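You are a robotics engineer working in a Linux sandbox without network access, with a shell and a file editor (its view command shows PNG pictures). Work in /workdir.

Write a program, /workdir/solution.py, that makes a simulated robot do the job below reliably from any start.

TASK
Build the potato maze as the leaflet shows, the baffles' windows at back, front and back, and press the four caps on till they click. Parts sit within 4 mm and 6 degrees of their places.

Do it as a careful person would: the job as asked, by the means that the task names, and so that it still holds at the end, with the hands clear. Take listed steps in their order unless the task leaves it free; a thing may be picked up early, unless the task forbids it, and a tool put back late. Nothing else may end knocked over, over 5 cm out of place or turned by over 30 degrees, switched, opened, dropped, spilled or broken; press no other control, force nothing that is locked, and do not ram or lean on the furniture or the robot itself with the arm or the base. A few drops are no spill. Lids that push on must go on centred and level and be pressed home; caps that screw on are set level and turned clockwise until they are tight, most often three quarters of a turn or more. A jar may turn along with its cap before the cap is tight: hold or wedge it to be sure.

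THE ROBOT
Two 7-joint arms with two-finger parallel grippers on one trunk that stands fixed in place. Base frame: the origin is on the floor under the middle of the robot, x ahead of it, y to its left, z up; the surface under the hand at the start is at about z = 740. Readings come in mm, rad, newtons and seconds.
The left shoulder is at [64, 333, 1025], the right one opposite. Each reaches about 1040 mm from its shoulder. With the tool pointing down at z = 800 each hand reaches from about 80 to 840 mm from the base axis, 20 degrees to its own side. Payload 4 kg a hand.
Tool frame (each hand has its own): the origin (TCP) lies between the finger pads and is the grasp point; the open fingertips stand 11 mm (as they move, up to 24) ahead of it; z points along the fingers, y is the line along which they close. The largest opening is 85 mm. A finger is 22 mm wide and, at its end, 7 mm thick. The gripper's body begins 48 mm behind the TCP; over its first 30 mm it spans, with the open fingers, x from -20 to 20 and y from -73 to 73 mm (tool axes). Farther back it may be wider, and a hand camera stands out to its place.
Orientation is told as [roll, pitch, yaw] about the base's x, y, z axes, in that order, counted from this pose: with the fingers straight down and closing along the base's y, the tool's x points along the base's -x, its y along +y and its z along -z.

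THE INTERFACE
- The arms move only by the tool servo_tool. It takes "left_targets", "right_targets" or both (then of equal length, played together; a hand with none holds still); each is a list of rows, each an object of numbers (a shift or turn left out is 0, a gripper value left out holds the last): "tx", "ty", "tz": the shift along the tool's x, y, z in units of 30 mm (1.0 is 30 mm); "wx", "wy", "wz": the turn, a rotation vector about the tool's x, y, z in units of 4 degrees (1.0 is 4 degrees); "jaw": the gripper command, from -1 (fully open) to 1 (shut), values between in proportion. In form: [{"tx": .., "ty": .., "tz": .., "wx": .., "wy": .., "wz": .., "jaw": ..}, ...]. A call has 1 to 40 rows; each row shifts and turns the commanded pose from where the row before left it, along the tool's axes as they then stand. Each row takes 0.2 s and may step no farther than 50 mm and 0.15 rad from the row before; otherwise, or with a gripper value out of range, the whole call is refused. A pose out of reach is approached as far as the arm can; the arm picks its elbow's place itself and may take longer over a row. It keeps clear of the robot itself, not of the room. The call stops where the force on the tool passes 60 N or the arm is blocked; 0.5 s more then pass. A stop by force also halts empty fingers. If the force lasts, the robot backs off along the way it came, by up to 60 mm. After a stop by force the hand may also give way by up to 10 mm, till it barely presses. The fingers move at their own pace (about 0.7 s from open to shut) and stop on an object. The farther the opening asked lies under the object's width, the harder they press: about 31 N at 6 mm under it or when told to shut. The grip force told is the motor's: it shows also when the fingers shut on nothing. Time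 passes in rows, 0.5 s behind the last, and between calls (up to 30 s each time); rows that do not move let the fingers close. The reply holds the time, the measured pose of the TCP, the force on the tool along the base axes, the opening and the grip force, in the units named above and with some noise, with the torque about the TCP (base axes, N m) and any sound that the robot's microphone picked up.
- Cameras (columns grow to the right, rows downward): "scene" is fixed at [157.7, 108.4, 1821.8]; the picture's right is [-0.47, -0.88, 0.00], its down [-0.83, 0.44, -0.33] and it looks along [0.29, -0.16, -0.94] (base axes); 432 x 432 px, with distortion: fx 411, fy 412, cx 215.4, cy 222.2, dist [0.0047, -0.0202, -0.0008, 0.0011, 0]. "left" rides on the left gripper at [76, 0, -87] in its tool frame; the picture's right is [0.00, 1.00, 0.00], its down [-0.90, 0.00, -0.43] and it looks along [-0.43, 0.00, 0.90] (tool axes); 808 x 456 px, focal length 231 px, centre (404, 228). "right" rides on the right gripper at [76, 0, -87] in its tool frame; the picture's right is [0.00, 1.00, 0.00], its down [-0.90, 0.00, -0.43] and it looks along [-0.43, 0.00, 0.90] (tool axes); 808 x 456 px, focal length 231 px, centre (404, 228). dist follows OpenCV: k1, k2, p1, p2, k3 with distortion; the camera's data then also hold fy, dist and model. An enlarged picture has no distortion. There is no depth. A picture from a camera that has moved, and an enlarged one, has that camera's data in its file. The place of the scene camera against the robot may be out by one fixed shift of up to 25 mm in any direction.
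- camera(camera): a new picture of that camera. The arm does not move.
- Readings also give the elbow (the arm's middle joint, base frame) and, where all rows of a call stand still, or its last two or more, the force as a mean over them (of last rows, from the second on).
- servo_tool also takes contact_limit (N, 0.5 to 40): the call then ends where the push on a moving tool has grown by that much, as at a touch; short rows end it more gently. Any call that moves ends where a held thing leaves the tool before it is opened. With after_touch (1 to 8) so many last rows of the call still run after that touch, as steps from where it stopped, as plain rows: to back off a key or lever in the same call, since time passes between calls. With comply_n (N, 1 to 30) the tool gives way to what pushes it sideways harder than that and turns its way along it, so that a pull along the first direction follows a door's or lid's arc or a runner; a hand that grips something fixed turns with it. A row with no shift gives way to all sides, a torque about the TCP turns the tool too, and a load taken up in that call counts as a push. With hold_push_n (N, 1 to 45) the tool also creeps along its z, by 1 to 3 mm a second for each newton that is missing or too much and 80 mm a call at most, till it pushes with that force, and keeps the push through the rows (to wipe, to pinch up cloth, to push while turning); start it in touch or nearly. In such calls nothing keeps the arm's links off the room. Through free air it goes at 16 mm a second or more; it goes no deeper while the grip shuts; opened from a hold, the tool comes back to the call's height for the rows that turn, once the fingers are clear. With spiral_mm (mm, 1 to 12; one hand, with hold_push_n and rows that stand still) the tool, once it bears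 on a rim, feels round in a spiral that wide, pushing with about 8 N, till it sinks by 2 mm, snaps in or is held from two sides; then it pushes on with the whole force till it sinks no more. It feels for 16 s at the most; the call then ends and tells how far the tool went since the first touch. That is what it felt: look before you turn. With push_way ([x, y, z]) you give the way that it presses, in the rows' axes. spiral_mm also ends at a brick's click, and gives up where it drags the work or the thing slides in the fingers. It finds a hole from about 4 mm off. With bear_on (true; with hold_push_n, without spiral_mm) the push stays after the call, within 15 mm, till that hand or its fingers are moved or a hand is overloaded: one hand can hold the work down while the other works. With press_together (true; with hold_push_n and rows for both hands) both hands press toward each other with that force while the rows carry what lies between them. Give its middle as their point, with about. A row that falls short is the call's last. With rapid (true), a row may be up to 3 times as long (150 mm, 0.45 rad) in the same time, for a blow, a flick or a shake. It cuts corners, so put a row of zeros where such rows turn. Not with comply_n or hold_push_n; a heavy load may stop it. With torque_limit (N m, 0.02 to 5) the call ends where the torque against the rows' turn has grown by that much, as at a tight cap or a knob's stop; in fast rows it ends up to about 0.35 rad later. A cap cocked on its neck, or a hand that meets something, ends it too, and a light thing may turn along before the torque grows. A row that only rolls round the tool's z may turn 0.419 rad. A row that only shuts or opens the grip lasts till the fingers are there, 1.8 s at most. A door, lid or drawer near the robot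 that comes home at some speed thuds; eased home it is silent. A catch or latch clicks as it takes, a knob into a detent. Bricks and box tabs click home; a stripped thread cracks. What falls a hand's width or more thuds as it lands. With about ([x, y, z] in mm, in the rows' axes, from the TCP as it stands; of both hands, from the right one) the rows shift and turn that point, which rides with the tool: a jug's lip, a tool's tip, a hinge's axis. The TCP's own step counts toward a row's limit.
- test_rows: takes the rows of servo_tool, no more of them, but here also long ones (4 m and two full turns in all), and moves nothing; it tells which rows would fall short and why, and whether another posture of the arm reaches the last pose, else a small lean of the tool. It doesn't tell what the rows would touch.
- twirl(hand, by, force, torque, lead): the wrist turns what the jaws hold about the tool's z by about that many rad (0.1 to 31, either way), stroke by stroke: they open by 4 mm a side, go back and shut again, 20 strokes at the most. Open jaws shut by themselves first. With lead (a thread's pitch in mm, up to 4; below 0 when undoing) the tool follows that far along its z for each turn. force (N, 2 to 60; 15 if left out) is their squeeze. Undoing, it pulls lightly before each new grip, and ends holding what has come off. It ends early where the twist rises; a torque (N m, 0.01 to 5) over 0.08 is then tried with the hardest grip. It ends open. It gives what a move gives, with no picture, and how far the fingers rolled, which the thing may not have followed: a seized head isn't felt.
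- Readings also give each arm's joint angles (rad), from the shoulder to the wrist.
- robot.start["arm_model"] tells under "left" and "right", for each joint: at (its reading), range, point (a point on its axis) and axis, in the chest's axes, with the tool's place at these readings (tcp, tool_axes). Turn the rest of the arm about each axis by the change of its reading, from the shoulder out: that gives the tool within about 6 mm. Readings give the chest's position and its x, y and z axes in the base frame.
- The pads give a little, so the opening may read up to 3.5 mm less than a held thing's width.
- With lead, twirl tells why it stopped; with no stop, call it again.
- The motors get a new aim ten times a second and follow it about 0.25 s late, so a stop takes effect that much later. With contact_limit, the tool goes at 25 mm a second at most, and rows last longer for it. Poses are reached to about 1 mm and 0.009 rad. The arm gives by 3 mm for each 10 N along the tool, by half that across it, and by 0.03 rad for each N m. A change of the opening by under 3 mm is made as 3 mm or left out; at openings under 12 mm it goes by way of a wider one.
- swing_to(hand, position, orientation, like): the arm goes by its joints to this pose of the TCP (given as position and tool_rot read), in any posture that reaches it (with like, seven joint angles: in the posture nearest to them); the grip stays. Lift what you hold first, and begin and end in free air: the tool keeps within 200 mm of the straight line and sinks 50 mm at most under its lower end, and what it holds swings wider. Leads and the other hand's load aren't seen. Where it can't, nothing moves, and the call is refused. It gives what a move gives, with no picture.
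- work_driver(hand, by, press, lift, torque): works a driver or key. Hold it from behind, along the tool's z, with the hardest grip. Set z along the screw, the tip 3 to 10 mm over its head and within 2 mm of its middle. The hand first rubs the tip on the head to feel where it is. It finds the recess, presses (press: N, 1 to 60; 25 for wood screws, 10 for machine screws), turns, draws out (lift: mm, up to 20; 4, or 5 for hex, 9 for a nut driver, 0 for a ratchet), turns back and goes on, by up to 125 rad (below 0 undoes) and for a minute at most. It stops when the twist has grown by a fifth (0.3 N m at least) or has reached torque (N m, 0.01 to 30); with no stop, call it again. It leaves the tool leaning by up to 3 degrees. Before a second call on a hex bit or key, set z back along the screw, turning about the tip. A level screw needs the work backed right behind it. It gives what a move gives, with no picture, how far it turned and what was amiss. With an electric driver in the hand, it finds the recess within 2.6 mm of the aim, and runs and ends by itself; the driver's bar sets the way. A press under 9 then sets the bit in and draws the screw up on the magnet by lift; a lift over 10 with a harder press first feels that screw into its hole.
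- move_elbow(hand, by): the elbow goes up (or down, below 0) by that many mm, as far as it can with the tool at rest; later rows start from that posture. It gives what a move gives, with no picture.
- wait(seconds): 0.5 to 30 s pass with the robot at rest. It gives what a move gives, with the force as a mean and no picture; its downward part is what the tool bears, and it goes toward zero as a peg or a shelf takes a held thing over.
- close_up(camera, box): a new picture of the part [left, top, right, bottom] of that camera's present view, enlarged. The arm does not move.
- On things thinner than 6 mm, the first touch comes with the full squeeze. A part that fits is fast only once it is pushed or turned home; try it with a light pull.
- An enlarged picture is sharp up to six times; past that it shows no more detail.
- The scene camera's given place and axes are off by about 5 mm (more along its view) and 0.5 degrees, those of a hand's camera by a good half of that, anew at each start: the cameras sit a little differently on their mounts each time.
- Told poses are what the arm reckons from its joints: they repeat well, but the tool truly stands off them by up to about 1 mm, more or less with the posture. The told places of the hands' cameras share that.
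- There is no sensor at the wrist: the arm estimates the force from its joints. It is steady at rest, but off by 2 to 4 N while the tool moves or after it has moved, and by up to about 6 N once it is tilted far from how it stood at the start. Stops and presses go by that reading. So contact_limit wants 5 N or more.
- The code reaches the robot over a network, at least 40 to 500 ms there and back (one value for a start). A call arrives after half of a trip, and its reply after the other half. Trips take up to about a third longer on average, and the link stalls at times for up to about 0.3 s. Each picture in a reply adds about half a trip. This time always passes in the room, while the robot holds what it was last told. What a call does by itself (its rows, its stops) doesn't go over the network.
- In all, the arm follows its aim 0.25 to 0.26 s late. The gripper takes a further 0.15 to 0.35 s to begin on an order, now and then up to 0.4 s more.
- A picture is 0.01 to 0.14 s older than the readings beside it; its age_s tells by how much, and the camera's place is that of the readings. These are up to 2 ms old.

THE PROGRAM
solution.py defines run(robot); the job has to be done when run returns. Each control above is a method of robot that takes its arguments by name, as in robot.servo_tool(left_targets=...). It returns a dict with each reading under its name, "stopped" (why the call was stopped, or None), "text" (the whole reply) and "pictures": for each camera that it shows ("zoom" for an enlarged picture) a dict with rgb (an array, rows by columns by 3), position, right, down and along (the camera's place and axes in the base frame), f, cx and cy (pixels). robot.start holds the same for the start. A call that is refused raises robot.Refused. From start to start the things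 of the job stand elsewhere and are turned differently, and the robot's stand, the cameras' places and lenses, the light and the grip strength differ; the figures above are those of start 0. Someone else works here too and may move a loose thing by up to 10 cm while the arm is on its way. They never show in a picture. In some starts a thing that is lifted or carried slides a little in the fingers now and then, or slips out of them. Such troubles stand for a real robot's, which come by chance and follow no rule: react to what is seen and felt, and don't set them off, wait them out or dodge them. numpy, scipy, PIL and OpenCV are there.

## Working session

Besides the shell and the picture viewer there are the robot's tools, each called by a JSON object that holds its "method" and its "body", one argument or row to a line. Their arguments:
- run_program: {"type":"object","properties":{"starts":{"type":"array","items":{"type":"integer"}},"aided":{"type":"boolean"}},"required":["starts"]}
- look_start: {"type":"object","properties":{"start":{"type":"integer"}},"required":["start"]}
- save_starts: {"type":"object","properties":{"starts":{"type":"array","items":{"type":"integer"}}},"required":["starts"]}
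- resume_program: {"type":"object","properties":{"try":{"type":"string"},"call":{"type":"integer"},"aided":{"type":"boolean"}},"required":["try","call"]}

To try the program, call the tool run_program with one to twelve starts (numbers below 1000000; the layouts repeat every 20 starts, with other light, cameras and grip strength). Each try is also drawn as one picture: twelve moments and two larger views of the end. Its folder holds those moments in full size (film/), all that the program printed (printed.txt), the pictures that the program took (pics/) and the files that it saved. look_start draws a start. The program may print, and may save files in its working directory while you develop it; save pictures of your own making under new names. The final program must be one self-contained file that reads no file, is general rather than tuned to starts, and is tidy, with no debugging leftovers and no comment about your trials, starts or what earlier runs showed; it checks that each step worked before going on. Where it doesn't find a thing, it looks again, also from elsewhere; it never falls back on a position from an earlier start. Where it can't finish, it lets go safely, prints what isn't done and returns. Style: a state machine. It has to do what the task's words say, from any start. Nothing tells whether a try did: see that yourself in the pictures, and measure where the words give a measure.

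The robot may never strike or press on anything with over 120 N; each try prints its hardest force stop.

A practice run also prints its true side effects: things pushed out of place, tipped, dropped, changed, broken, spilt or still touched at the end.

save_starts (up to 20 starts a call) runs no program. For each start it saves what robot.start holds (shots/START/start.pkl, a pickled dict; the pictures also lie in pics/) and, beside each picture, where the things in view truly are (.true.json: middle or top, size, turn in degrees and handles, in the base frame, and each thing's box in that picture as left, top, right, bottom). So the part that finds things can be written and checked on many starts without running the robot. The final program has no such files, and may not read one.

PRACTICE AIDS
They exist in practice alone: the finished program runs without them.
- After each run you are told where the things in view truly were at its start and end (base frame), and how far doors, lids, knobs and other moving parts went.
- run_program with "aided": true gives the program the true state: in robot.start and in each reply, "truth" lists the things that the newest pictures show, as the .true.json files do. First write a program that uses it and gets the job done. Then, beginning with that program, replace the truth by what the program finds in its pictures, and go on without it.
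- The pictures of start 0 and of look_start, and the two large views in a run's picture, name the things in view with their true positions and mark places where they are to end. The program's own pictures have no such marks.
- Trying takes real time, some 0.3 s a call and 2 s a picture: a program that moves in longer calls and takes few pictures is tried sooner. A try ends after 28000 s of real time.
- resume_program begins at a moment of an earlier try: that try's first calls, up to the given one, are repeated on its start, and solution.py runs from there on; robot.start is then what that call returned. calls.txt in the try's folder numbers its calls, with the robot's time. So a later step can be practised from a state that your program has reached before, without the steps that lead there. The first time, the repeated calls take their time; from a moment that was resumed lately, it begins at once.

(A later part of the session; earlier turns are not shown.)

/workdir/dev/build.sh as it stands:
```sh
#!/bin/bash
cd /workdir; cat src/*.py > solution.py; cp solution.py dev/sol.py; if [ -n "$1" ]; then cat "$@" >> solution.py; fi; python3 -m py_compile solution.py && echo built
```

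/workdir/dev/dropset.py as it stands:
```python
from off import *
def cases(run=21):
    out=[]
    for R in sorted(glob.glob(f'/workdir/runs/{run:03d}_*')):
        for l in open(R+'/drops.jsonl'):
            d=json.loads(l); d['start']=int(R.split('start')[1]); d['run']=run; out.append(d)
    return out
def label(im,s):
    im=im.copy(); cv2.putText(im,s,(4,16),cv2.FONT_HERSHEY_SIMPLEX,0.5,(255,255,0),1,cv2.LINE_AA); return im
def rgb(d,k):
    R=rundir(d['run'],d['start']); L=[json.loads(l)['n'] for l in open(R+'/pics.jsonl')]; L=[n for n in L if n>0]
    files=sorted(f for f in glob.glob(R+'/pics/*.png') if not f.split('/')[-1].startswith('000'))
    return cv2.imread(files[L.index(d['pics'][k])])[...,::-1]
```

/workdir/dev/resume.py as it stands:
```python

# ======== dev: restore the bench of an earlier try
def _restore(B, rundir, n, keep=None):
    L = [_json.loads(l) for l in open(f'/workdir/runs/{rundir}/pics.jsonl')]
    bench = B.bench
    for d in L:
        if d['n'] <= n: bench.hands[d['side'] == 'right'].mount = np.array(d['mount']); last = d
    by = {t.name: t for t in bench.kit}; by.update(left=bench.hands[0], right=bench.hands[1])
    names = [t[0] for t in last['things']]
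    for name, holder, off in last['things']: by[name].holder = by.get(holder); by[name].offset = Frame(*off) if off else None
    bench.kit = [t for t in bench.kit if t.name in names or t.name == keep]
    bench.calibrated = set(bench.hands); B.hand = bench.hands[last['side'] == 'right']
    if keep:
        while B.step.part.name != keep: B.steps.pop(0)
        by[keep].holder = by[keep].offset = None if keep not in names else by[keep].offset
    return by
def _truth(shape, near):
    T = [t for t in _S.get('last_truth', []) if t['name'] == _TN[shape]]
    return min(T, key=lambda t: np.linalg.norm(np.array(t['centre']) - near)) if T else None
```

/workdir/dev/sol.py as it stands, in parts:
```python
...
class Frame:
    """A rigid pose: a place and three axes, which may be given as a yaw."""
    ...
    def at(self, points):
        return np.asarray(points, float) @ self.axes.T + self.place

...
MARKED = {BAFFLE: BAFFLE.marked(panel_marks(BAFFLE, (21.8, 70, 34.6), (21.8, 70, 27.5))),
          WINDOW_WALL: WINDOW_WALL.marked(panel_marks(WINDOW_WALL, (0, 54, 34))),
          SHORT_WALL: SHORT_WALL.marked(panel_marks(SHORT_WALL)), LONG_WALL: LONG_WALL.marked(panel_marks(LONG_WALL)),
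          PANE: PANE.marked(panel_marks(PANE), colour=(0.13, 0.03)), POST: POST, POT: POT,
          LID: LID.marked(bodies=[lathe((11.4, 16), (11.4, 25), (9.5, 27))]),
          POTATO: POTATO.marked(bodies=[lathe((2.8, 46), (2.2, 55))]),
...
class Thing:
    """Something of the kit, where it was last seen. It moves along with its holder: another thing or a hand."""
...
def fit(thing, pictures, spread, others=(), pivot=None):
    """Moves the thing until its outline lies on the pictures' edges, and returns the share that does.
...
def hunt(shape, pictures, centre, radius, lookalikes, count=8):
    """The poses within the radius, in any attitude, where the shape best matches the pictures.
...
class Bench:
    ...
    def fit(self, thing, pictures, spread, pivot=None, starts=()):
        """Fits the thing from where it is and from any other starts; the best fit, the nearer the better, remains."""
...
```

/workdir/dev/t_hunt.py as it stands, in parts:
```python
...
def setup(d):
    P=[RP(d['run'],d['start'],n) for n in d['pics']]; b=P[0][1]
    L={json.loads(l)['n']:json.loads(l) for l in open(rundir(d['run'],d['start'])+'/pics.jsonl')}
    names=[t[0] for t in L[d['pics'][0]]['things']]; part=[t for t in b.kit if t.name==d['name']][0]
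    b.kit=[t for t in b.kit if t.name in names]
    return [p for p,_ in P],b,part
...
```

View /workdir/v/a.png

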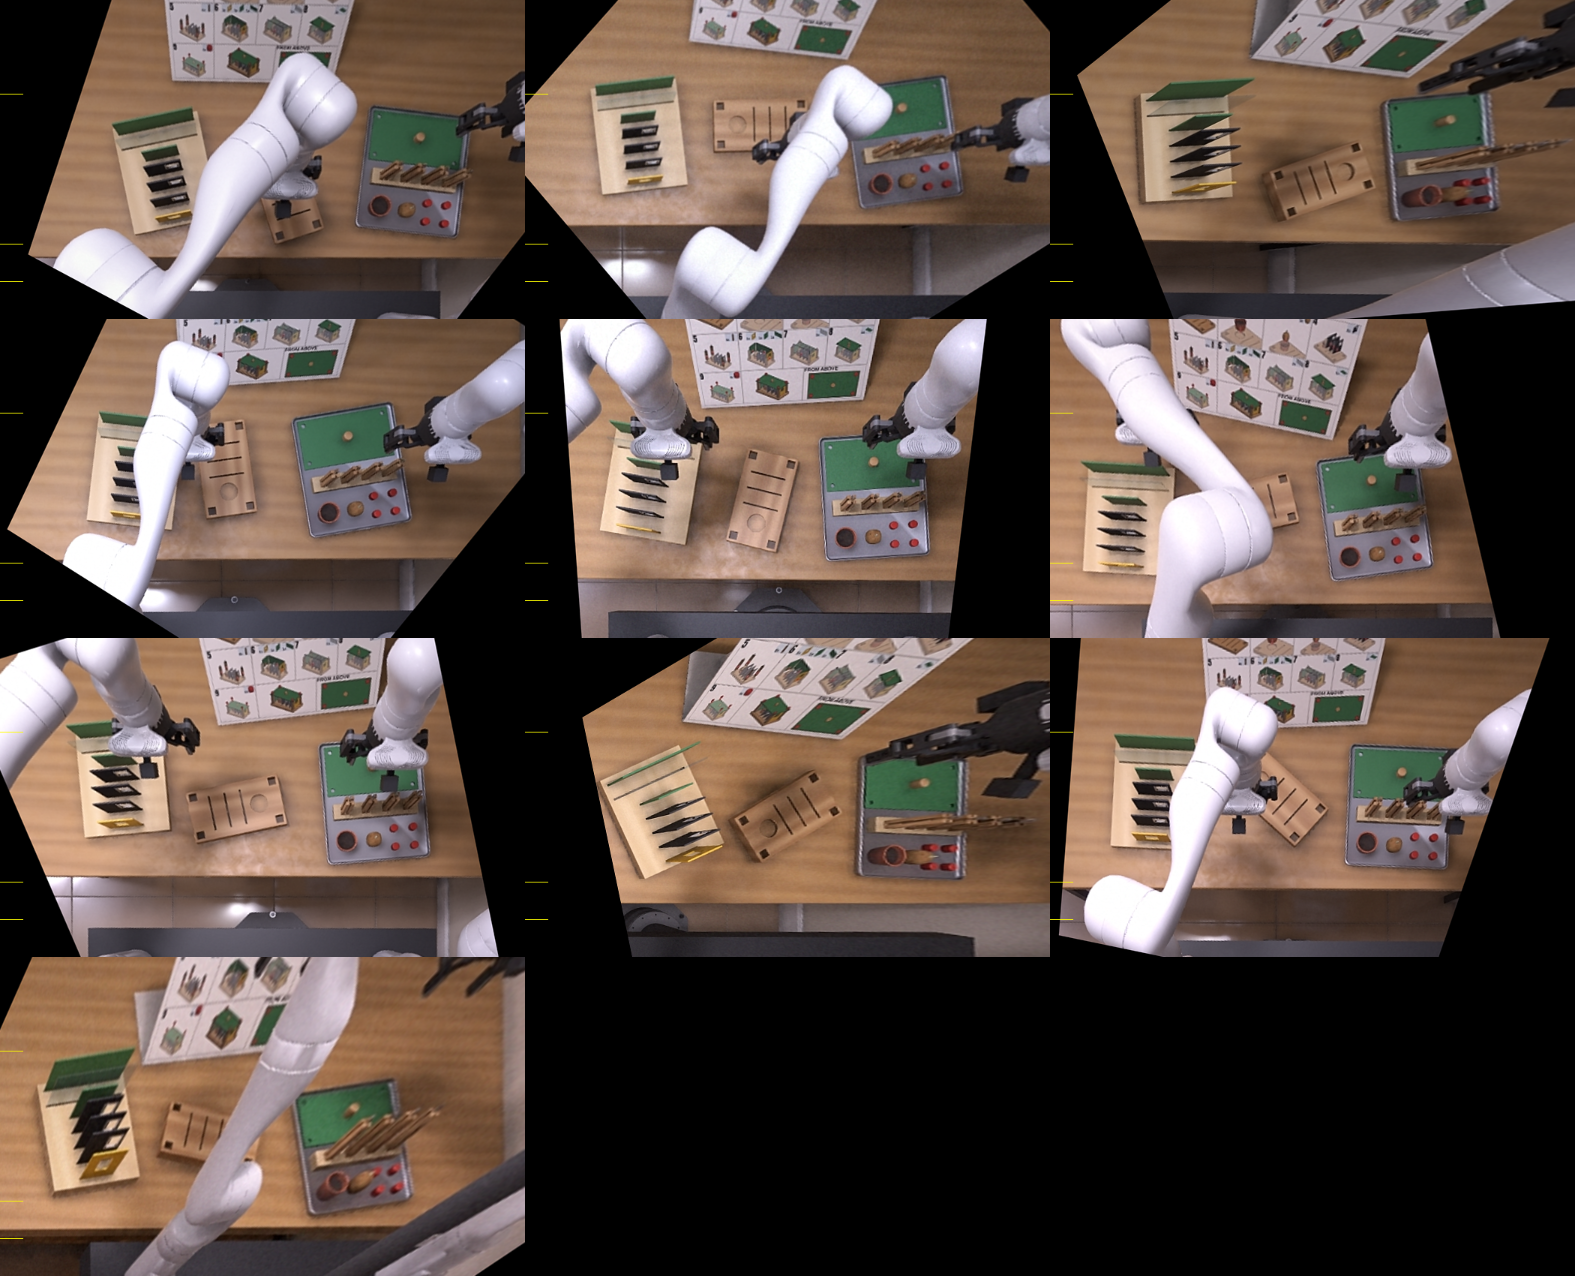

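```bash
cd /workdir
cd dev && cat > t_pin.py <<'EOF'
from t_hunt import *
def pinpoint(shape,pictures,centre,like,others,log):
    tries=[]
    t=Thing('x',shape,None)
    def refine(pose,spread):
        t.offset=pose; s=fit(t,pictures,spread,others,Frame(pose.at(shape.middle),pose.axes)); return s,t.pose
    size=np.linalg.norm(shape.high-shape.middle)
    spread=np.r_[[2.0]*3,2/np.maximum(size/2.5,size-(shape.high-shape.middle))]
    for sc,pose in hunt(shape,pictures,centre,30,like):
        s,p=refine(pose,spread); tries.append((s,sc,p))
    return sorted(tries,key=lambda x:-x[0])
def one(d):
    P,b,part=setup(d); t0=time.time(); shape=MARKED[part.shape]
    like=[t for t in b.things if np.array_equal(t.shape.colour,part.shape.colour) and t.shape in MARKED]
    c=np.array(d['truth']['centre']); r=pinpoint(shape,P[2:],c+np.random.default_rng(1).normal(size=3)*7,like,b.things,None)
    return d,r,f"{d['start']}@{d['pics'][0]} {d['name']:12s} t{d['truth']['tilt']:3d} {time.time()-t0:.0f}s | "+' '.join(f'{s:.2f}({sc:.2f}) e{np.linalg.norm(p.at(shape.middle)-c):.0f} t{deg(np.arccos(p.axes[2,2])):.0f};' for s,sc,p in r[:4])
if __name__=='__main__':
    C=[d for d in cases() if d['truth'] and len(d['pics'])>2 and (d['truth']['tilt']>7 or d['mode']=='carry')]
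    if len(sys.argv)>1: C=[d for d in C if any(a in d['name'] or a==f"{d['start']}@{d['pics'][0]}" for a in sys.argv[1:])]
    out={}
    with Pool(2) as pool:
        for d,r,s in pool.imap(one,sorted(C,key=lambda d:d['name'])): print(s,flush=True); out[d['start'],d['pics'][0]]=r
    pickle.dump(out,open('/workdir/v/pin.pkl','wb'))
EOF
./build.sh; OMP_NUM_THREADS=1 python3 t_pin.py
```

```text
built
100@77 baffle 1     t 90 1s | 0.84(0.63) e2 t89; 0.50(0.57) e11 t104; 0.44(0.40) e10 t81; 0.38(0.41) e24 t66;
103@77 baffle 1     t 77 1s | 0.56(0.49) e5 t80; 0.55(0.59) e6 t75; 0.44(0.43) e21 t82; 0.35(0.33) e53 t173;
106@105 baffle 2     t 69 1s | 0.55(0.60) e1 t78; 0.44(0.55) e12 t63; 0.31(0.39) e40 t132; 0.30(0.41) e17 t98;
107@102 baffle 2     t 90 1s | 0.49(0.40) e40 t57; 0.46(0.56) e16 t78; 0.43(0.52) e28 t115; 0.40(0.46) e32 t69;
108@110 baffle 2     t104 1s | 0.93(0.60) e1 t103; 0.53(0.53) e9 t89; 0.39(0.49) e20 t123; 0.38(0.36) e54 t20;
109@99 baffle 2     t 70 1s | 0.83(0.42) e13 t7; 0.69(0.35) e15 t4; 0.68(0.34) e20 t90; 0.66(0.40) e21 t80;
100@151 baffle 3     t 23 1s | 0.64(0.34) e10 t175; 0.63(0.32) e25 t172; 0.51(0.40) e22 t105; 0.50(0.35) e32 t10;
109@119 baffle 3     t 90 1s | 0.63(0.62) e5 t81; 0.48(0.45) e25 t83; 0.42(0.51) e18 t95; 0.39(0.38) e58 t81;
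106@331 cap 1        t  0 1s | 0.60(0.30) e19 t6; 0.58(0.35) e4 t179; 0.46(0.24) e44 t15;
108@345 cap 1        t  0 1s | 0.71(0.26) e2 t179; 0.70(0.22) e13 t4; 0.69(0.24) e18 t7; 0.55(0.20) e29 t6;
109@358 cap 1        t  0 1s | 0.80(0.25) e44 t92; 0.76(0.25) e10 t10; 0.70(0.32) e1 t178; 0.46(0.28) e20 t166;
104@368 cap 2        t180 1s | 0.99(0.30) e2 t178; 0.80(0.26) e8 t19; 0.68(0.25) e18 t169; 0.43(0.21) e40 t6;
105@362 cap 2        t 89 1s | 0.81(0.38) e11 t87; 0.52(0.38) e5 t95; 0.45(0.32) e12 t20; 0.42(0.32) e23 t7;
100@336 clear pane   t 72 1s | 0.64(0.46) e4 t70; 0.48(0.47) e9 t86; 0.47(0.41) e23 t104; 0.45(0.43) e18 t64;
101@337 clear pane   t106 1s | 0.62(0.60) e3 t108; 0.55(0.42) e97 t91; 0.53(0.42) e117 t94; 0.50(0.49) e9 t92;
102@288 clear pane   t 46 1s | 0.41(0.36) e52 t92; 0.39(0.38) e49 t98; 0.33(0.38) e31 t101; 0.32(0.38) e62 t92;
103@309 clear pane   t 74 1s | 0.53(0.32) e24 t81; 0.47(0.34) e86 t100; 0.45(0.31) e142 t95; 0.43(0.43) e3 t103;
104@311 clear pane   t  8 1s | 0.58(0.46) e91 t95; 0.58(0.40) e64 t75; 0.51(0.39) e48 t86; 0.50(0.39) e40 t85;
106@290 clear pane   t 90 1s | 0.62(0.45) e1 t90; 0.53(0.39) e130 t90; 0.40(0.36) e90 t92; 0.37(0.37) e89 t92;
109@316 clear pane   t 90 1s | 0.75(0.32) e172 t33; 0.56(0.47) e1 t90; 0.55(0.32) e149 t36; 0.52(0.31) e211 t94;
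110@308 clear pane   t  0 1s | 0.73(0.48) e82 t93; 0.72(0.39) e96 t90; 0.68(0.38) e69 t97; 0.65(0.40) e79 t79;
111@307 clear pane   t 16 1s | 0.53(0.40) e76 t78; 0.45(0.46) e9 t163; 0.41(0.37) e57 t94; 0.40(0.40) e65 t85;
101@358 lid          t 12 1s | 0.79(0.57) e1 t12; 0.55(0.42) e12 t166; 0.48(0.32) e11 t11; 0.47(0.33) e30 t153;
107@327 lid          t 18 1s | 0.93(0.54) e1 t18; 0.60(0.37) e23 t162; 0.57(0.36) e29 t168; 0.39(0.28) e18 t3;
108@324 lid          t  7 1s | 0.93(0.52) e2 t7; 0.50(0.36) e15 t170; 0.45(0.31) e12 t12; 0.41(0.30) e11 t4;
109@337 lid          t 12 1s | 0.91(0.49) e1 t11; 0.77(0.45) e23 t168; 0.35(0.30) e25 t170; 0.34(0.35) e15 t7;
111@328 lid          t  3 1s | 0.91(0.55) e1 t3; 0.65(0.41) e18 t170; 0.46(0.34) e15 t4; 0.46(0.37) e7 t174;
100@316 long wall    t107 1s | 0.63(0.51) e15 t78; 0.49(0.57) e3 t97; 0.49(0.48) e40 t126; 0.46(0.55) e12 t69;
105@282 long wall    t 90 1s | 0.52(0.48) e11 t86; 0.46(0.41) e23 t92; 0.41(0.39) e18 t75; 0.35(0.39) e32 t114;
109@296 long wall    t 74 1s | 0.91(0.61) e1 t105; 0.64(0.50) e8 t95; 0.57(0.49) e15 t77; 0.51(0.51) e7 t84;
108@182 post 2       t 90 1s | 0.46(0.49) e8 t81; 0.44(0.45) e19 t94; 0.41(0.37) e20 t88; 0.34(0.40) e26 t118;
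102@190 post 3       t 87 1s | 0.92(0.55) e2 t83; 0.47(0.42) e26 t76; 0.44(0.42) e50 t7; 0.38(0.44) e58 t17;
106@190 post 3       t 90 1s | 0.65(0.56) e5 t83; 0.42(0.50) e25 t110; 0.37(0.39) e65 t32; 0.36(0.43) e29 t63;
109@189 post 3       t 90 1s | 0.87(0.58) e1 t83; 0.81(0.54) e12 t84; 0.74(0.48) e23 t90; 0.52(0.42) e37 t139;
111@204 post 3       t 90 1s | 0.81(0.61) e3 t94; 0.42(0.44) e29 t97; 0.36(0.46) e49 t50; 0.25(0.40) e78 t167;
103@220 post 4       t 75 1s | 0.59(0.43) e17 t88; 0.51(0.44) e19 t76; 0.46(0.42) e28 t43; 0.41(0.39) e47 t117;
107@222 post 4       t  0 1s | 0.95(0.46) e1 t0; 0.55(0.44) e118 t175; 0.51(0.42) e13 t10; 0.42(0.41) e17 t15;
109@37 pot          t 79 1s | 0.68(0.55) e6 t79; 0.56(0.52) e3 t82; 0.46(0.47) e22 t83; 0.38(0.37) e20 t81;
101@58 potato       t  0 1s | 0.99(0.64) e3 t1; 0.99(0.65) e5 t1; 0.93(0.56) e16 t2; 0.79(0.46) e31 t2;
102@59 potato       t 98 1s | 0.63(0.56) e18 t32; 0.56(0.57) e10 t158; 0.52(0.52) e42 t22; 0.49(0.55) e27 t3;
103@56 potato       t 97 1s | 0.97(0.65) e7 t87; 0.93(0.59) e18 t83; 0.50(0.66) e6 t2; 0.46(0.64) e12 t11;
104@61 potato       t 54 1s | 0.81(0.64) e23 t171; 0.69(0.56) e41 t89; 0.51(0.62) e5 t16; 0.46(0.66) e13 t12;
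105@64 potato       t 64 1s | 0.92(0.58) e20 t158; 0.83(0.57) e26 t134; 0.60(0.58) e37 t31; 0.51(0.62) e12 t13;
106@59 potato       t100 1s | 0.97(0.63) e2 t82; 0.57(0.61) e23 t20; 0.56(0.62) e14 t20; 0.54(0.58) e30 t18;
110@63 potato       t 13 1s | 0.96(0.65) e2 t13; 0.84(0.56) e27 t149; 0.78(0.58) e22 t8; 0.65(0.57) e13 t33;
111@66 potato       t 75 1s | 0.94(0.56) e3 t86; 0.93(0.54) e27 t160; 0.58(0.58) e15 t31; 0.50(0.60) e10 t22;
101@298 short wall   t 27 1s | 0.83(0.52) e1 t28; 0.52(0.34) e45 t108; 0.38(0.38) e46 t97; 0.37(0.33) e44 t39;
107@264 short wall   t 12 1s | 0.97(0.48) e9 t99; 0.79(0.40) e17 t94; 0.71(0.36) e25 t165; 0.70(0.38) e25 t176;
111@265 short wall   t 77 1s | 0.78(0.62) e1 t79; 0.53(0.54) e14 t101; 0.46(0.46) e22 t99; 0.43(0.45) e24 t61;
105@243 window wall  t 90 1s | 0.69(0.35) e2 t179; 0.56(0.36) e11 t92; 0.49(0.30) e13 t106; 0.45(0.27) e8 t179;
106@233 window wall  t 73 1s | 0.89(0.25) e1 t73; 0.33(0.18) e48 t165; 0.30(0.17) e16 t91; 0.29(0.17) e55 t17;
107@245 window wall  t 90 1s | 0.46(0.46) e12 t90; 0.38(0.30) e37 t57; 0.35(0.27) e54 t159; 0.34(0.30) e53 t48;
108@246 window wall  t 90 1s | 0.62(0.48) e1 t97; 0.34(0.38) e12 t98; 0.31(0.36) e26 t65; 0.26(0.28) e18 t68;
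```

```bash
cd /workdir && wc -l src/*.py && cat src/a_head.py src/b_geom.py src/c_shapes.py
```

```text
   32 src/a_head.py
   75 src/b_geom.py
  220 src/c_shapes.py
  279 src/d_vision.py
  192 src/e_hand.py
  179 src/f_bench.py
  429 src/g_build.py
 1406 total
"""Builds the potato maze with two arms, guided by the hand cameras."""
import cv2
import numpy as np
from scipy.optimize import least_squares
from scipy.spatial.transform import Rotation

# The robot (mm, rad).
SHOULDERS = {"left": np.array([62.0, 332.0, 1025.0]), "right": np.array([62.0, -332.0, 1025.0])}
UPPER_ARM, FOREARM, WRIST_TO_TCP = 421.0, 314.0, 309.5
POINTING_DOWN = np.diag([1.0, -1.0, -1.0])
CAMERA_PLACE = np.array([76.0, 0.0, -87.0])
CAMERA_AXES = np.array([[0.0, 1.0, 0.0], [-0.9035, 0.0, -0.4287], [-0.4287, 0.0, 0.9035]]).T
CAMERA_SIZE, CAMERA_FOCAL = np.array([808.0, 456.0]), 231.0
WIDEST_TWIST = np.radians(150)
UP = np.array([0.0, 0.0, 1.0])
QUARTER_TURNS = Rotation.create_group("O").as_matrix().round()
TABLE = 740.0
FREE_AIR = TABLE + 162.0  # well above all of the kit

# The kit (mm). The maze's frame lies in the middle of the base's top: the pot is at -x, the back at +y.
BASE_HEIGHT = 24.0
CORNERS = [(-105.0, 50.0), (105.0, 50.0), (105.0, -50.0), (-105.0, -50.0)]
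SLOTS, RECESS_X = (-18.0, 23.0, 64.0), -60.6
SOCKET_DEPTH, SLOT_DEPTH, RECESS_DEPTH = 17.0, 14.0, 6.0
POST_HEIGHT, PIN_HEIGHT, WALL_HEIGHT, BAFFLE_HEIGHT, POT_HEIGHT, SOIL_HEIGHT = 108.0, 16.0, 89.0, 102.0, 37.0, 26.0
LID_THICKNESS, CAP_HEIGHT, TRAY_FLOOR = 4.0, 17.0, 4.0
RACK_HEIGHT, RACK_SLOT_DEPTH, RACK_PITCH = 22.0, 15.0, 40.0
STAND_HEIGHT, STAND_HOLE_DEPTH, STAND_PITCH = 25.0, 16.0, 54.0

# Colours, as the logarithms of red / green and of green / blue.
WOOD, CREAM, BROWN, CLAY = (0.27, 0.19), (0.14, 0.13), (0.33, 0.33), (0.55, 0.13)
RED, GREEN, YELLOW, GREY = (0.98, 0.0), (-0.4, 0.29), (0.28, 0.7), (0.08, -0.05)


# ---------------------------------------------------------------- geometry

def spin(vector):
    return Rotation.from_rotvec(vector).as_matrix()


def rotation_vector(matrix):
    return Rotation.from_matrix(matrix).as_rotvec()


def turn(angle):
    return spin([0.0, 0.0, angle])


def wrap(angle, period=2 * np.pi):
    return (angle + period / 2) % period - period / 2


def heading(vector):
    return float(np.arctan2(vector[1], vector[0]))


def flat_distance(a, b):
    return float(np.hypot(a[0] - b[0], a[1] - b[1]))


class Frame:
    """A rigid pose: a place and three axes, which may be given as a yaw."""

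    def __init__(self, place, axes=0.0):
        self.place = np.array(place, float)
        self.axes = turn(axes) if np.isscalar(axes) else np.array(axes, float)

    @property
    def yaw(self):
        return heading(self.axes[:, 0])

    @property
    def lean(self):
        return float(np.arccos(min(1.0, abs(self.axes[2, 2]))))

    def __matmul__(self, other):
        return Frame(self.at(other.place), self.axes @ other.axes)

    def inverse(self):
        return Frame(-self.axes.T @ self.place, self.axes.T)

    def at(self, points):
        return np.asarray(points, float) @ self.axes.T + self.place

    def local(self, points):
        return (np.asarray(points, float) - self.place) @ self.axes

    def shifted(self, shift):
        return Frame(self.place + shift, self.axes)

    def raised(self, height):
        return self.shifted(height * UP)

    def moved(self, x=0.0, y=0.0, z=0.0, yaw=0.0):
        return self @ Frame([x, y, z], yaw)

    def nudged(self, change):
        """Shifted along and turned about its own axes by the six numbers."""
        return self @ Frame(change[:3], spin(change[3:]))

    def upright(self):
        return Frame(self.place, self.yaw)


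def tool_pose(place, yaw, lean=0.0):
    """Fingers down, the camera on the side of the yaw. A lean swings the fingertips to that side."""
    return Frame(place, turn(yaw) @ spin([0.0, -lean, 0.0]) @ POINTING_DOWN)


# ---------------------------------------------------------------- shapes
# An outline is an array of rows, each a point on an edge and the edge's direction there.
# A box is its lowest and its highest corner.

def polyline(corners, step=2.0):
    rows = []
    for start, end in zip(np.array(corners[:-1], float), np.array(corners[1:], float)):
        length = np.linalg.norm(end - start)
        count = max(1, int(length / step))
        shares = (np.arange(count)[:, None] + 0.5) / count
        rows.append(np.hstack([start + shares * (end - start), np.tile((end - start) / length, (count, 1))]))
    return np.vstack(rows)


def rectangle(x, y, length, width, z=0.0, step=2.0):
    signs = ((-1, -1), (1, -1), (1, 1), (-1, 1), (-1, -1))
    return polyline([(x + a * length / 2, y + b * width / 2, z) for a, b in signs], step)


def circle(x, y, radius, z=0.0, count=36):
    angle = np.arange(count) * 2 * np.pi / count
    cos, sin, zero = np.cos(angle), np.sin(angle), np.zeros(count)
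    return np.stack([x + radius * cos, y + radius * sin, zero + z, -sin, cos, zero], 1)


def box(length, width, low, high, x=0.0, y=0.0):
    return np.array([[x - length / 2, y - width / 2, low], [x + length / 2, y + width / 2, high]])


def lattice(low, high, step=np.inf):
    """Points that fill a box, its corners among them."""
    lines = [np.linspace(a, b, 1 + (b > a) + int((b - a) / step)) for a, b in zip(low, high)]
    return np.stack(np.meshgrid(*lines), -1).reshape(-1, 3)


def lathe(*profile):
    """Points on a convex body of revolution, from its radii at some heights."""
    return np.vstack([circle(0, 0, radius, z, 72)[:, :3] for radius, z in profile])


def silhouette(body, eye, count=48):
    view = body.mean(0) - eye
    axes = Rotation.align_vectors([view], [UP])[0].as_matrix()
    seen = (body - eye) @ axes
    flat = seen[:, :2] / seen[:, 2:]
    hull = cv2.convexHull((1000 * flat).astype(np.float32), returnPoints=False)[:, 0]
    hull = np.r_[hull, hull[0]]
    covered = np.r_[0, np.cumsum(np.linalg.norm(np.diff(flat[hull], axis=0), axis=1))]
    wanted = (np.arange(count) + 0.5) / count * covered[-1]
    side = np.searchsorted(covered, wanted) - 1
    way = np.diff(body[hull], axis=0)[side]
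    points = body[hull[side]] + way * ((wanted - covered[side]) / np.diff(covered)[side])[:, None]
    return np.hstack([points, way / np.linalg.norm(way, axis=1, keepdims=True)])


class Shape:
    """How a kind of thing looks: its sharp edges, its round bodies, the boxes that it fills,
    spots that have its colour, how many turns about its axis leave it the same (0: any),
    and how far the real thing strays from this."""

    def __init__(self, boxes, edges=(), bodies=(), colour=WOOD, spots=(), symmetry=2, roughness=0.15):
        self.boxes, self.bodies, self.roughness = np.array(boxes), bodies, roughness
        self.edges = np.vstack([np.zeros((0, 6)), *edges])
        self.colour, self.spots, self.symmetry = np.array(colour), np.array(spots, float).reshape(-1, 3), symmetry
        self.low, self.high = self.boxes[:, 0].min(0), self.boxes[:, 1].max(0)
        self.corners, self.middle = lattice(self.low, self.high), (self.low + self.high) / 2

    def marked(self, edges=(), bodies=(), colour=None):
        return Shape(self.boxes, [self.edges, *edges], [*self.bodies, *bodies], colour or self.colour, self.spots,
                     self.symmetry, self.roughness)


def panel_shape(length, height, colour):
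    edges = [rectangle(0, 0, length, 4, z, 3.0) for z in (0, height)]
    for x in (-length / 2, length / 2):
        edges += [polyline([(x, y, 0), (x, y, height)], 3.0) for y in (-2, 2)]
        edges += [polyline([(x, -1.2, z), (x, 1.2, z)], 0.4) for z in (0, height)]
    spots = [(x, 0, height) for x in np.linspace(-length / 2 + 5, length / 2 - 5, 12)]
    return Shape([box(length, 4, 0, height)], edges, colour=colour, spots=spots)


def post_shape():
    half, lip, core, top = 9.8, 2.4, 5.0, POST_HEIGHT
    boxes = [box(2 * half, 2 * half, 0, SOCKET_DEPTH), box(2 * core, 2 * core, 0, top), box(7, 7, top, top + PIN_HEIGHT)]
    boxes += [box(half - lip, half - lip, 0, top, a * (half + lip) / 2, b * (half + lip) / 2)
              for a in (-1, 1) for b in (-1, 1)]
    rim = [(-half, -half), (-lip, -half), (-lip, -core), (lip, -core), (lip, -half), (half, -half)]
    side = np.vstack([polyline([(x, y, top) for x, y in rim], 1.2),
                      polyline([(-half, -half, top), (-half, -half, 0)], 4.0),
                      polyline([(-half, -half, 0), (half, -half, 0)], 1.2),
                      polyline([(-lip, -half, top), (-lip, -half, SOCKET_DEPTH), (lip, -half, SOCKET_DEPTH),
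                                (lip, -half, top)], 4.0)])
    edges = [(side.reshape(-1, 3) @ turn(k * np.pi / 2)).reshape(-1, 6) for k in range(4)]
    spots = [(x, y, top) for x in (-6, 6) for y in (-6, 6)]
    pin = lathe((3.5, top), (3.5, top + 11), (1.65, top + PIN_HEIGHT))
    return Shape(boxes, edges + [circle(0, 0, 1.65, top + PIN_HEIGHT, 48)], [pin], spots=spots, symmetry=4)


def grid(length, width, z):
    return [(x * length, y * width, z) for x in np.linspace(-0.5, 0.5, 6) for y in np.linspace(-0.5, 0.5, 4)]


BAFFLE = panel_shape(90, BAFFLE_HEIGHT, GREY)
WINDOW_WALL, SHORT_WALL = panel_shape(88, WALL_HEIGHT, YELLOW), panel_shape(88, WALL_HEIGHT, GREEN)
LONG_WALL, PANE = panel_shape(198, WALL_HEIGHT, GREEN), panel_shape(198, WALL_HEIGHT, CREAM)
RACK_ORDER = (WINDOW_WALL, BAFFLE, BAFFLE, BAFFLE, SHORT_WALL, PANE, LONG_WALL)
POST = post_shape()
BASE = Shape([box(244, 134, -BASE_HEIGHT, 0)],
             [rectangle(0, 0, 241.8, 131.9, step=5.0), circle(RECESS_X, 0, 23.3)]
             + [rectangle(x, y, 20, 20) for x, y in CORNERS] + [rectangle(x, 0, 4.4, 90.6, step=3.0) for x in SLOTS],
             spots=grid(200, 70, 0), symmetry=1)
RACK = Shape([box(224, 278, -RACK_HEIGHT, 0)],
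             [rectangle(0, 0, 224, 279, step=4.0)]
             + [rectangle(0, (k - 3) * RACK_PITCH, 2 * shape.high[0] + 2, 5, step=4.0)
                for k, shape in enumerate(RACK_ORDER)],
             colour=CREAM, spots=grid(200, 250, 0), symmetry=1)
STAND = Shape([box(221, 40, -STAND_HEIGHT, 0)],
              [rectangle(0, 0, 221, 40)] + [rectangle((k - 1.5) * STAND_PITCH, 0, 20.8, 20.8) for k in range(4)],
              spots=[(x, y, 0) for x in np.linspace(-105, 105, 9) for y in (-15, 15)], symmetry=1)
POT = Shape([box(54, 54, 0, POT_HEIGHT)], [circle(0, 0, 27, POT_HEIGHT), circle(0, 0, 23.8, POT_HEIGHT)],
            [lathe((20.7, 0), (27, POT_HEIGHT))], CLAY, circle(0, 0, 25.5, POT_HEIGHT, 24)[:, :3], 0)
POTATO = Shape([box(37, 37, 0, 35), box(24, 24, 35, 44), box(10, 10, 44, 55)], (),
               [lathe((13.5, 0), (17.2, 6), (19.2, 14), (19.2, 24), (17.6, 33), (14.8, 39), (10.5, 43), (3, 46))],
               BROWN, circle(0, 0, 12, 30, 12)[:, :3], 0, roughness=1.0)
LID = Shape([box(240, 130, 0, LID_THICKNESS), box(23, 23, LID_THICKNESS, 27)],
            [rectangle(0, 0, 240, 130, z, 4.0) for z in (0, LID_THICKNESS)]
            + [circle(x, y, 4.75, LID_THICKNESS, 20) for x, y in CORNERS],
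            colour=GREEN, spots=grid(190, 110, LID_THICKNESS))
CAP = Shape([box(20, 20, 0, CAP_HEIGHT)], (), [lathe((9.3, 0), (10, 1.2), (10, 14.8), (9.3, 16.4), (7.8, CAP_HEIGHT))],
            RED, circle(0, 0, 5, CAP_HEIGHT - 3, 8)[:, :3], 0)


def panel_marks(shape, *windows):
    """The cut corners of the foot and the windows, each a middle and a side, on both faces."""
    end, marks = shape.high[0], []
    for y in (-2, 2):
        marks += [polyline([(side * (end - 1.9), y, 0.6), (side * (end - 0.6), y, 1.9)], 0.3) for side in (-1, 1)]
        marks += [rectangle(x, z, side, side, y, 3.0)[:, [0, 2, 1, 3, 5, 4]] for x, z, side in windows]
    return marks


# The parts with the marks that tell which way up they lie.
MARKED = {BAFFLE: BAFFLE.marked(panel_marks(BAFFLE, (21.8, 70, 34.6), (21.8, 70, 27.5))),
          WINDOW_WALL: WINDOW_WALL.marked(panel_marks(WINDOW_WALL, (0, 54, 34))),
          SHORT_WALL: SHORT_WALL.marked(panel_marks(SHORT_WALL)), LONG_WALL: LONG_WALL.marked(panel_marks(LONG_WALL)),
          PANE: PANE.marked(panel_marks(PANE), colour=(0.13, 0.03)), POST: POST, POT: POT,
          LID: LID.marked(bodies=[lathe((11.4, 16), (11.4, 25), (9.5, 27))]),
          POTATO: POTATO.marked(bodies=[lathe((2.8, 46), (2.2, 55))]),
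          CAP: CAP.marked([circle(0, 0, 4.25), circle(0, 0, 9.7)])}


def finger_reach(opening):
    """How far the fingertips stand ahead of the TCP."""
    return float(np.interp(opening, [20, 37, 54, 70, 85], [24, 22.6, 20, 16.5, 11]))


def gripper_shape(opening):
    tip, boxes = finger_reach(opening), [box(30, 76, -78, -48), box(76, 90, -200, -78)]
    for side in (-1, 1):
        for length, width, out, near, far in ((22, 7.5, 0, 0, 38), (16, 9, 7, 8, 45), (28, 24, 6, 40, 60),
                                              (36, 44 - opening / 6, 0, 60, 100)):
            boxes.append(box(length, width, tip - far, tip - near, y=side * (opening / 2 + out + width / 2)))
    return Shape(boxes)


def gripper_skin(opening):
    """Points on the lower faces of the gripper and of its camera."""
    boxes = [*gripper_shape(opening).boxes, box(66, 50, -125, -70, x=72)]
    return np.vstack([lattice([*low[:2], high[2]], high, 10.0) for low, high in boxes])


class Thing:
    """Something of the kit, where it was last seen. It moves along with its holder: another thing or a hand."""

    def __init__(self, name, shape, offset=None, holder=None):
        self.name, self.shape, self.offset, self.holder = name, shape, offset, holder

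    @property
    def pose(self):
        return self.holder.pose @ self.offset if self.holder else self.offset

    @pose.setter
    def pose(self, pose):
        self.offset = self.holder.pose.inverse() @ pose if self.holder else pose

    @property
    def corners(self):
        return self.pose.at(self.shape.corners)

    def pass_to(self, holder):
        pose, self.holder = self.pose, holder
        self.pose = pose

    def distance(self, points):
        local = self.pose.local(points)[..., None, :]
        outside = np.maximum(self.shape.boxes[:, 0] - local, local - self.shape.boxes[:, 1])
        return np.linalg.norm(np.maximum(outside, 0), axis=-1).min(-1)

    def hides(self, points, eye):
        start = self.pose.local(points)[:, None]
        ray = self.pose.local(eye) - start + 1e-9
        first, second = (self.shape.boxes[:, 0] + 0.05 - start) / ray, (self.shape.boxes[:, 1] - 0.05 - start) / ray
        enter, leave = np.minimum(first, second).max(2), np.maximum(first, second).min(2)
        return (np.maximum(enter, 0) < np.minimum(leave, 1)).any(1)

    def outline(self, eye, others, members=()):
        """The edges of the thing, and of these members, that show from the eye, in the thing's own frame."""
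        found = []
        for thing in (self, *members):
            pose, edges = thing.pose, thing.shape.edges
            edges = edges[~thing.hides(pose.at(edges[:, :3]), eye)]
            edges = np.vstack([edges] + [silhouette(body, pose.local(eye)) for body in thing.shape.bodies])
            for other in others:
                if other is not thing:
                    edges = edges[~other.hides(pose.at(edges[:, :3]), eye)]
            frame = self.pose.inverse() @ pose
            found.append(np.hstack([frame.at(edges[:, :3]), edges[:, 3:] @ frame.axes.T]))
        return np.vstack(found)
```

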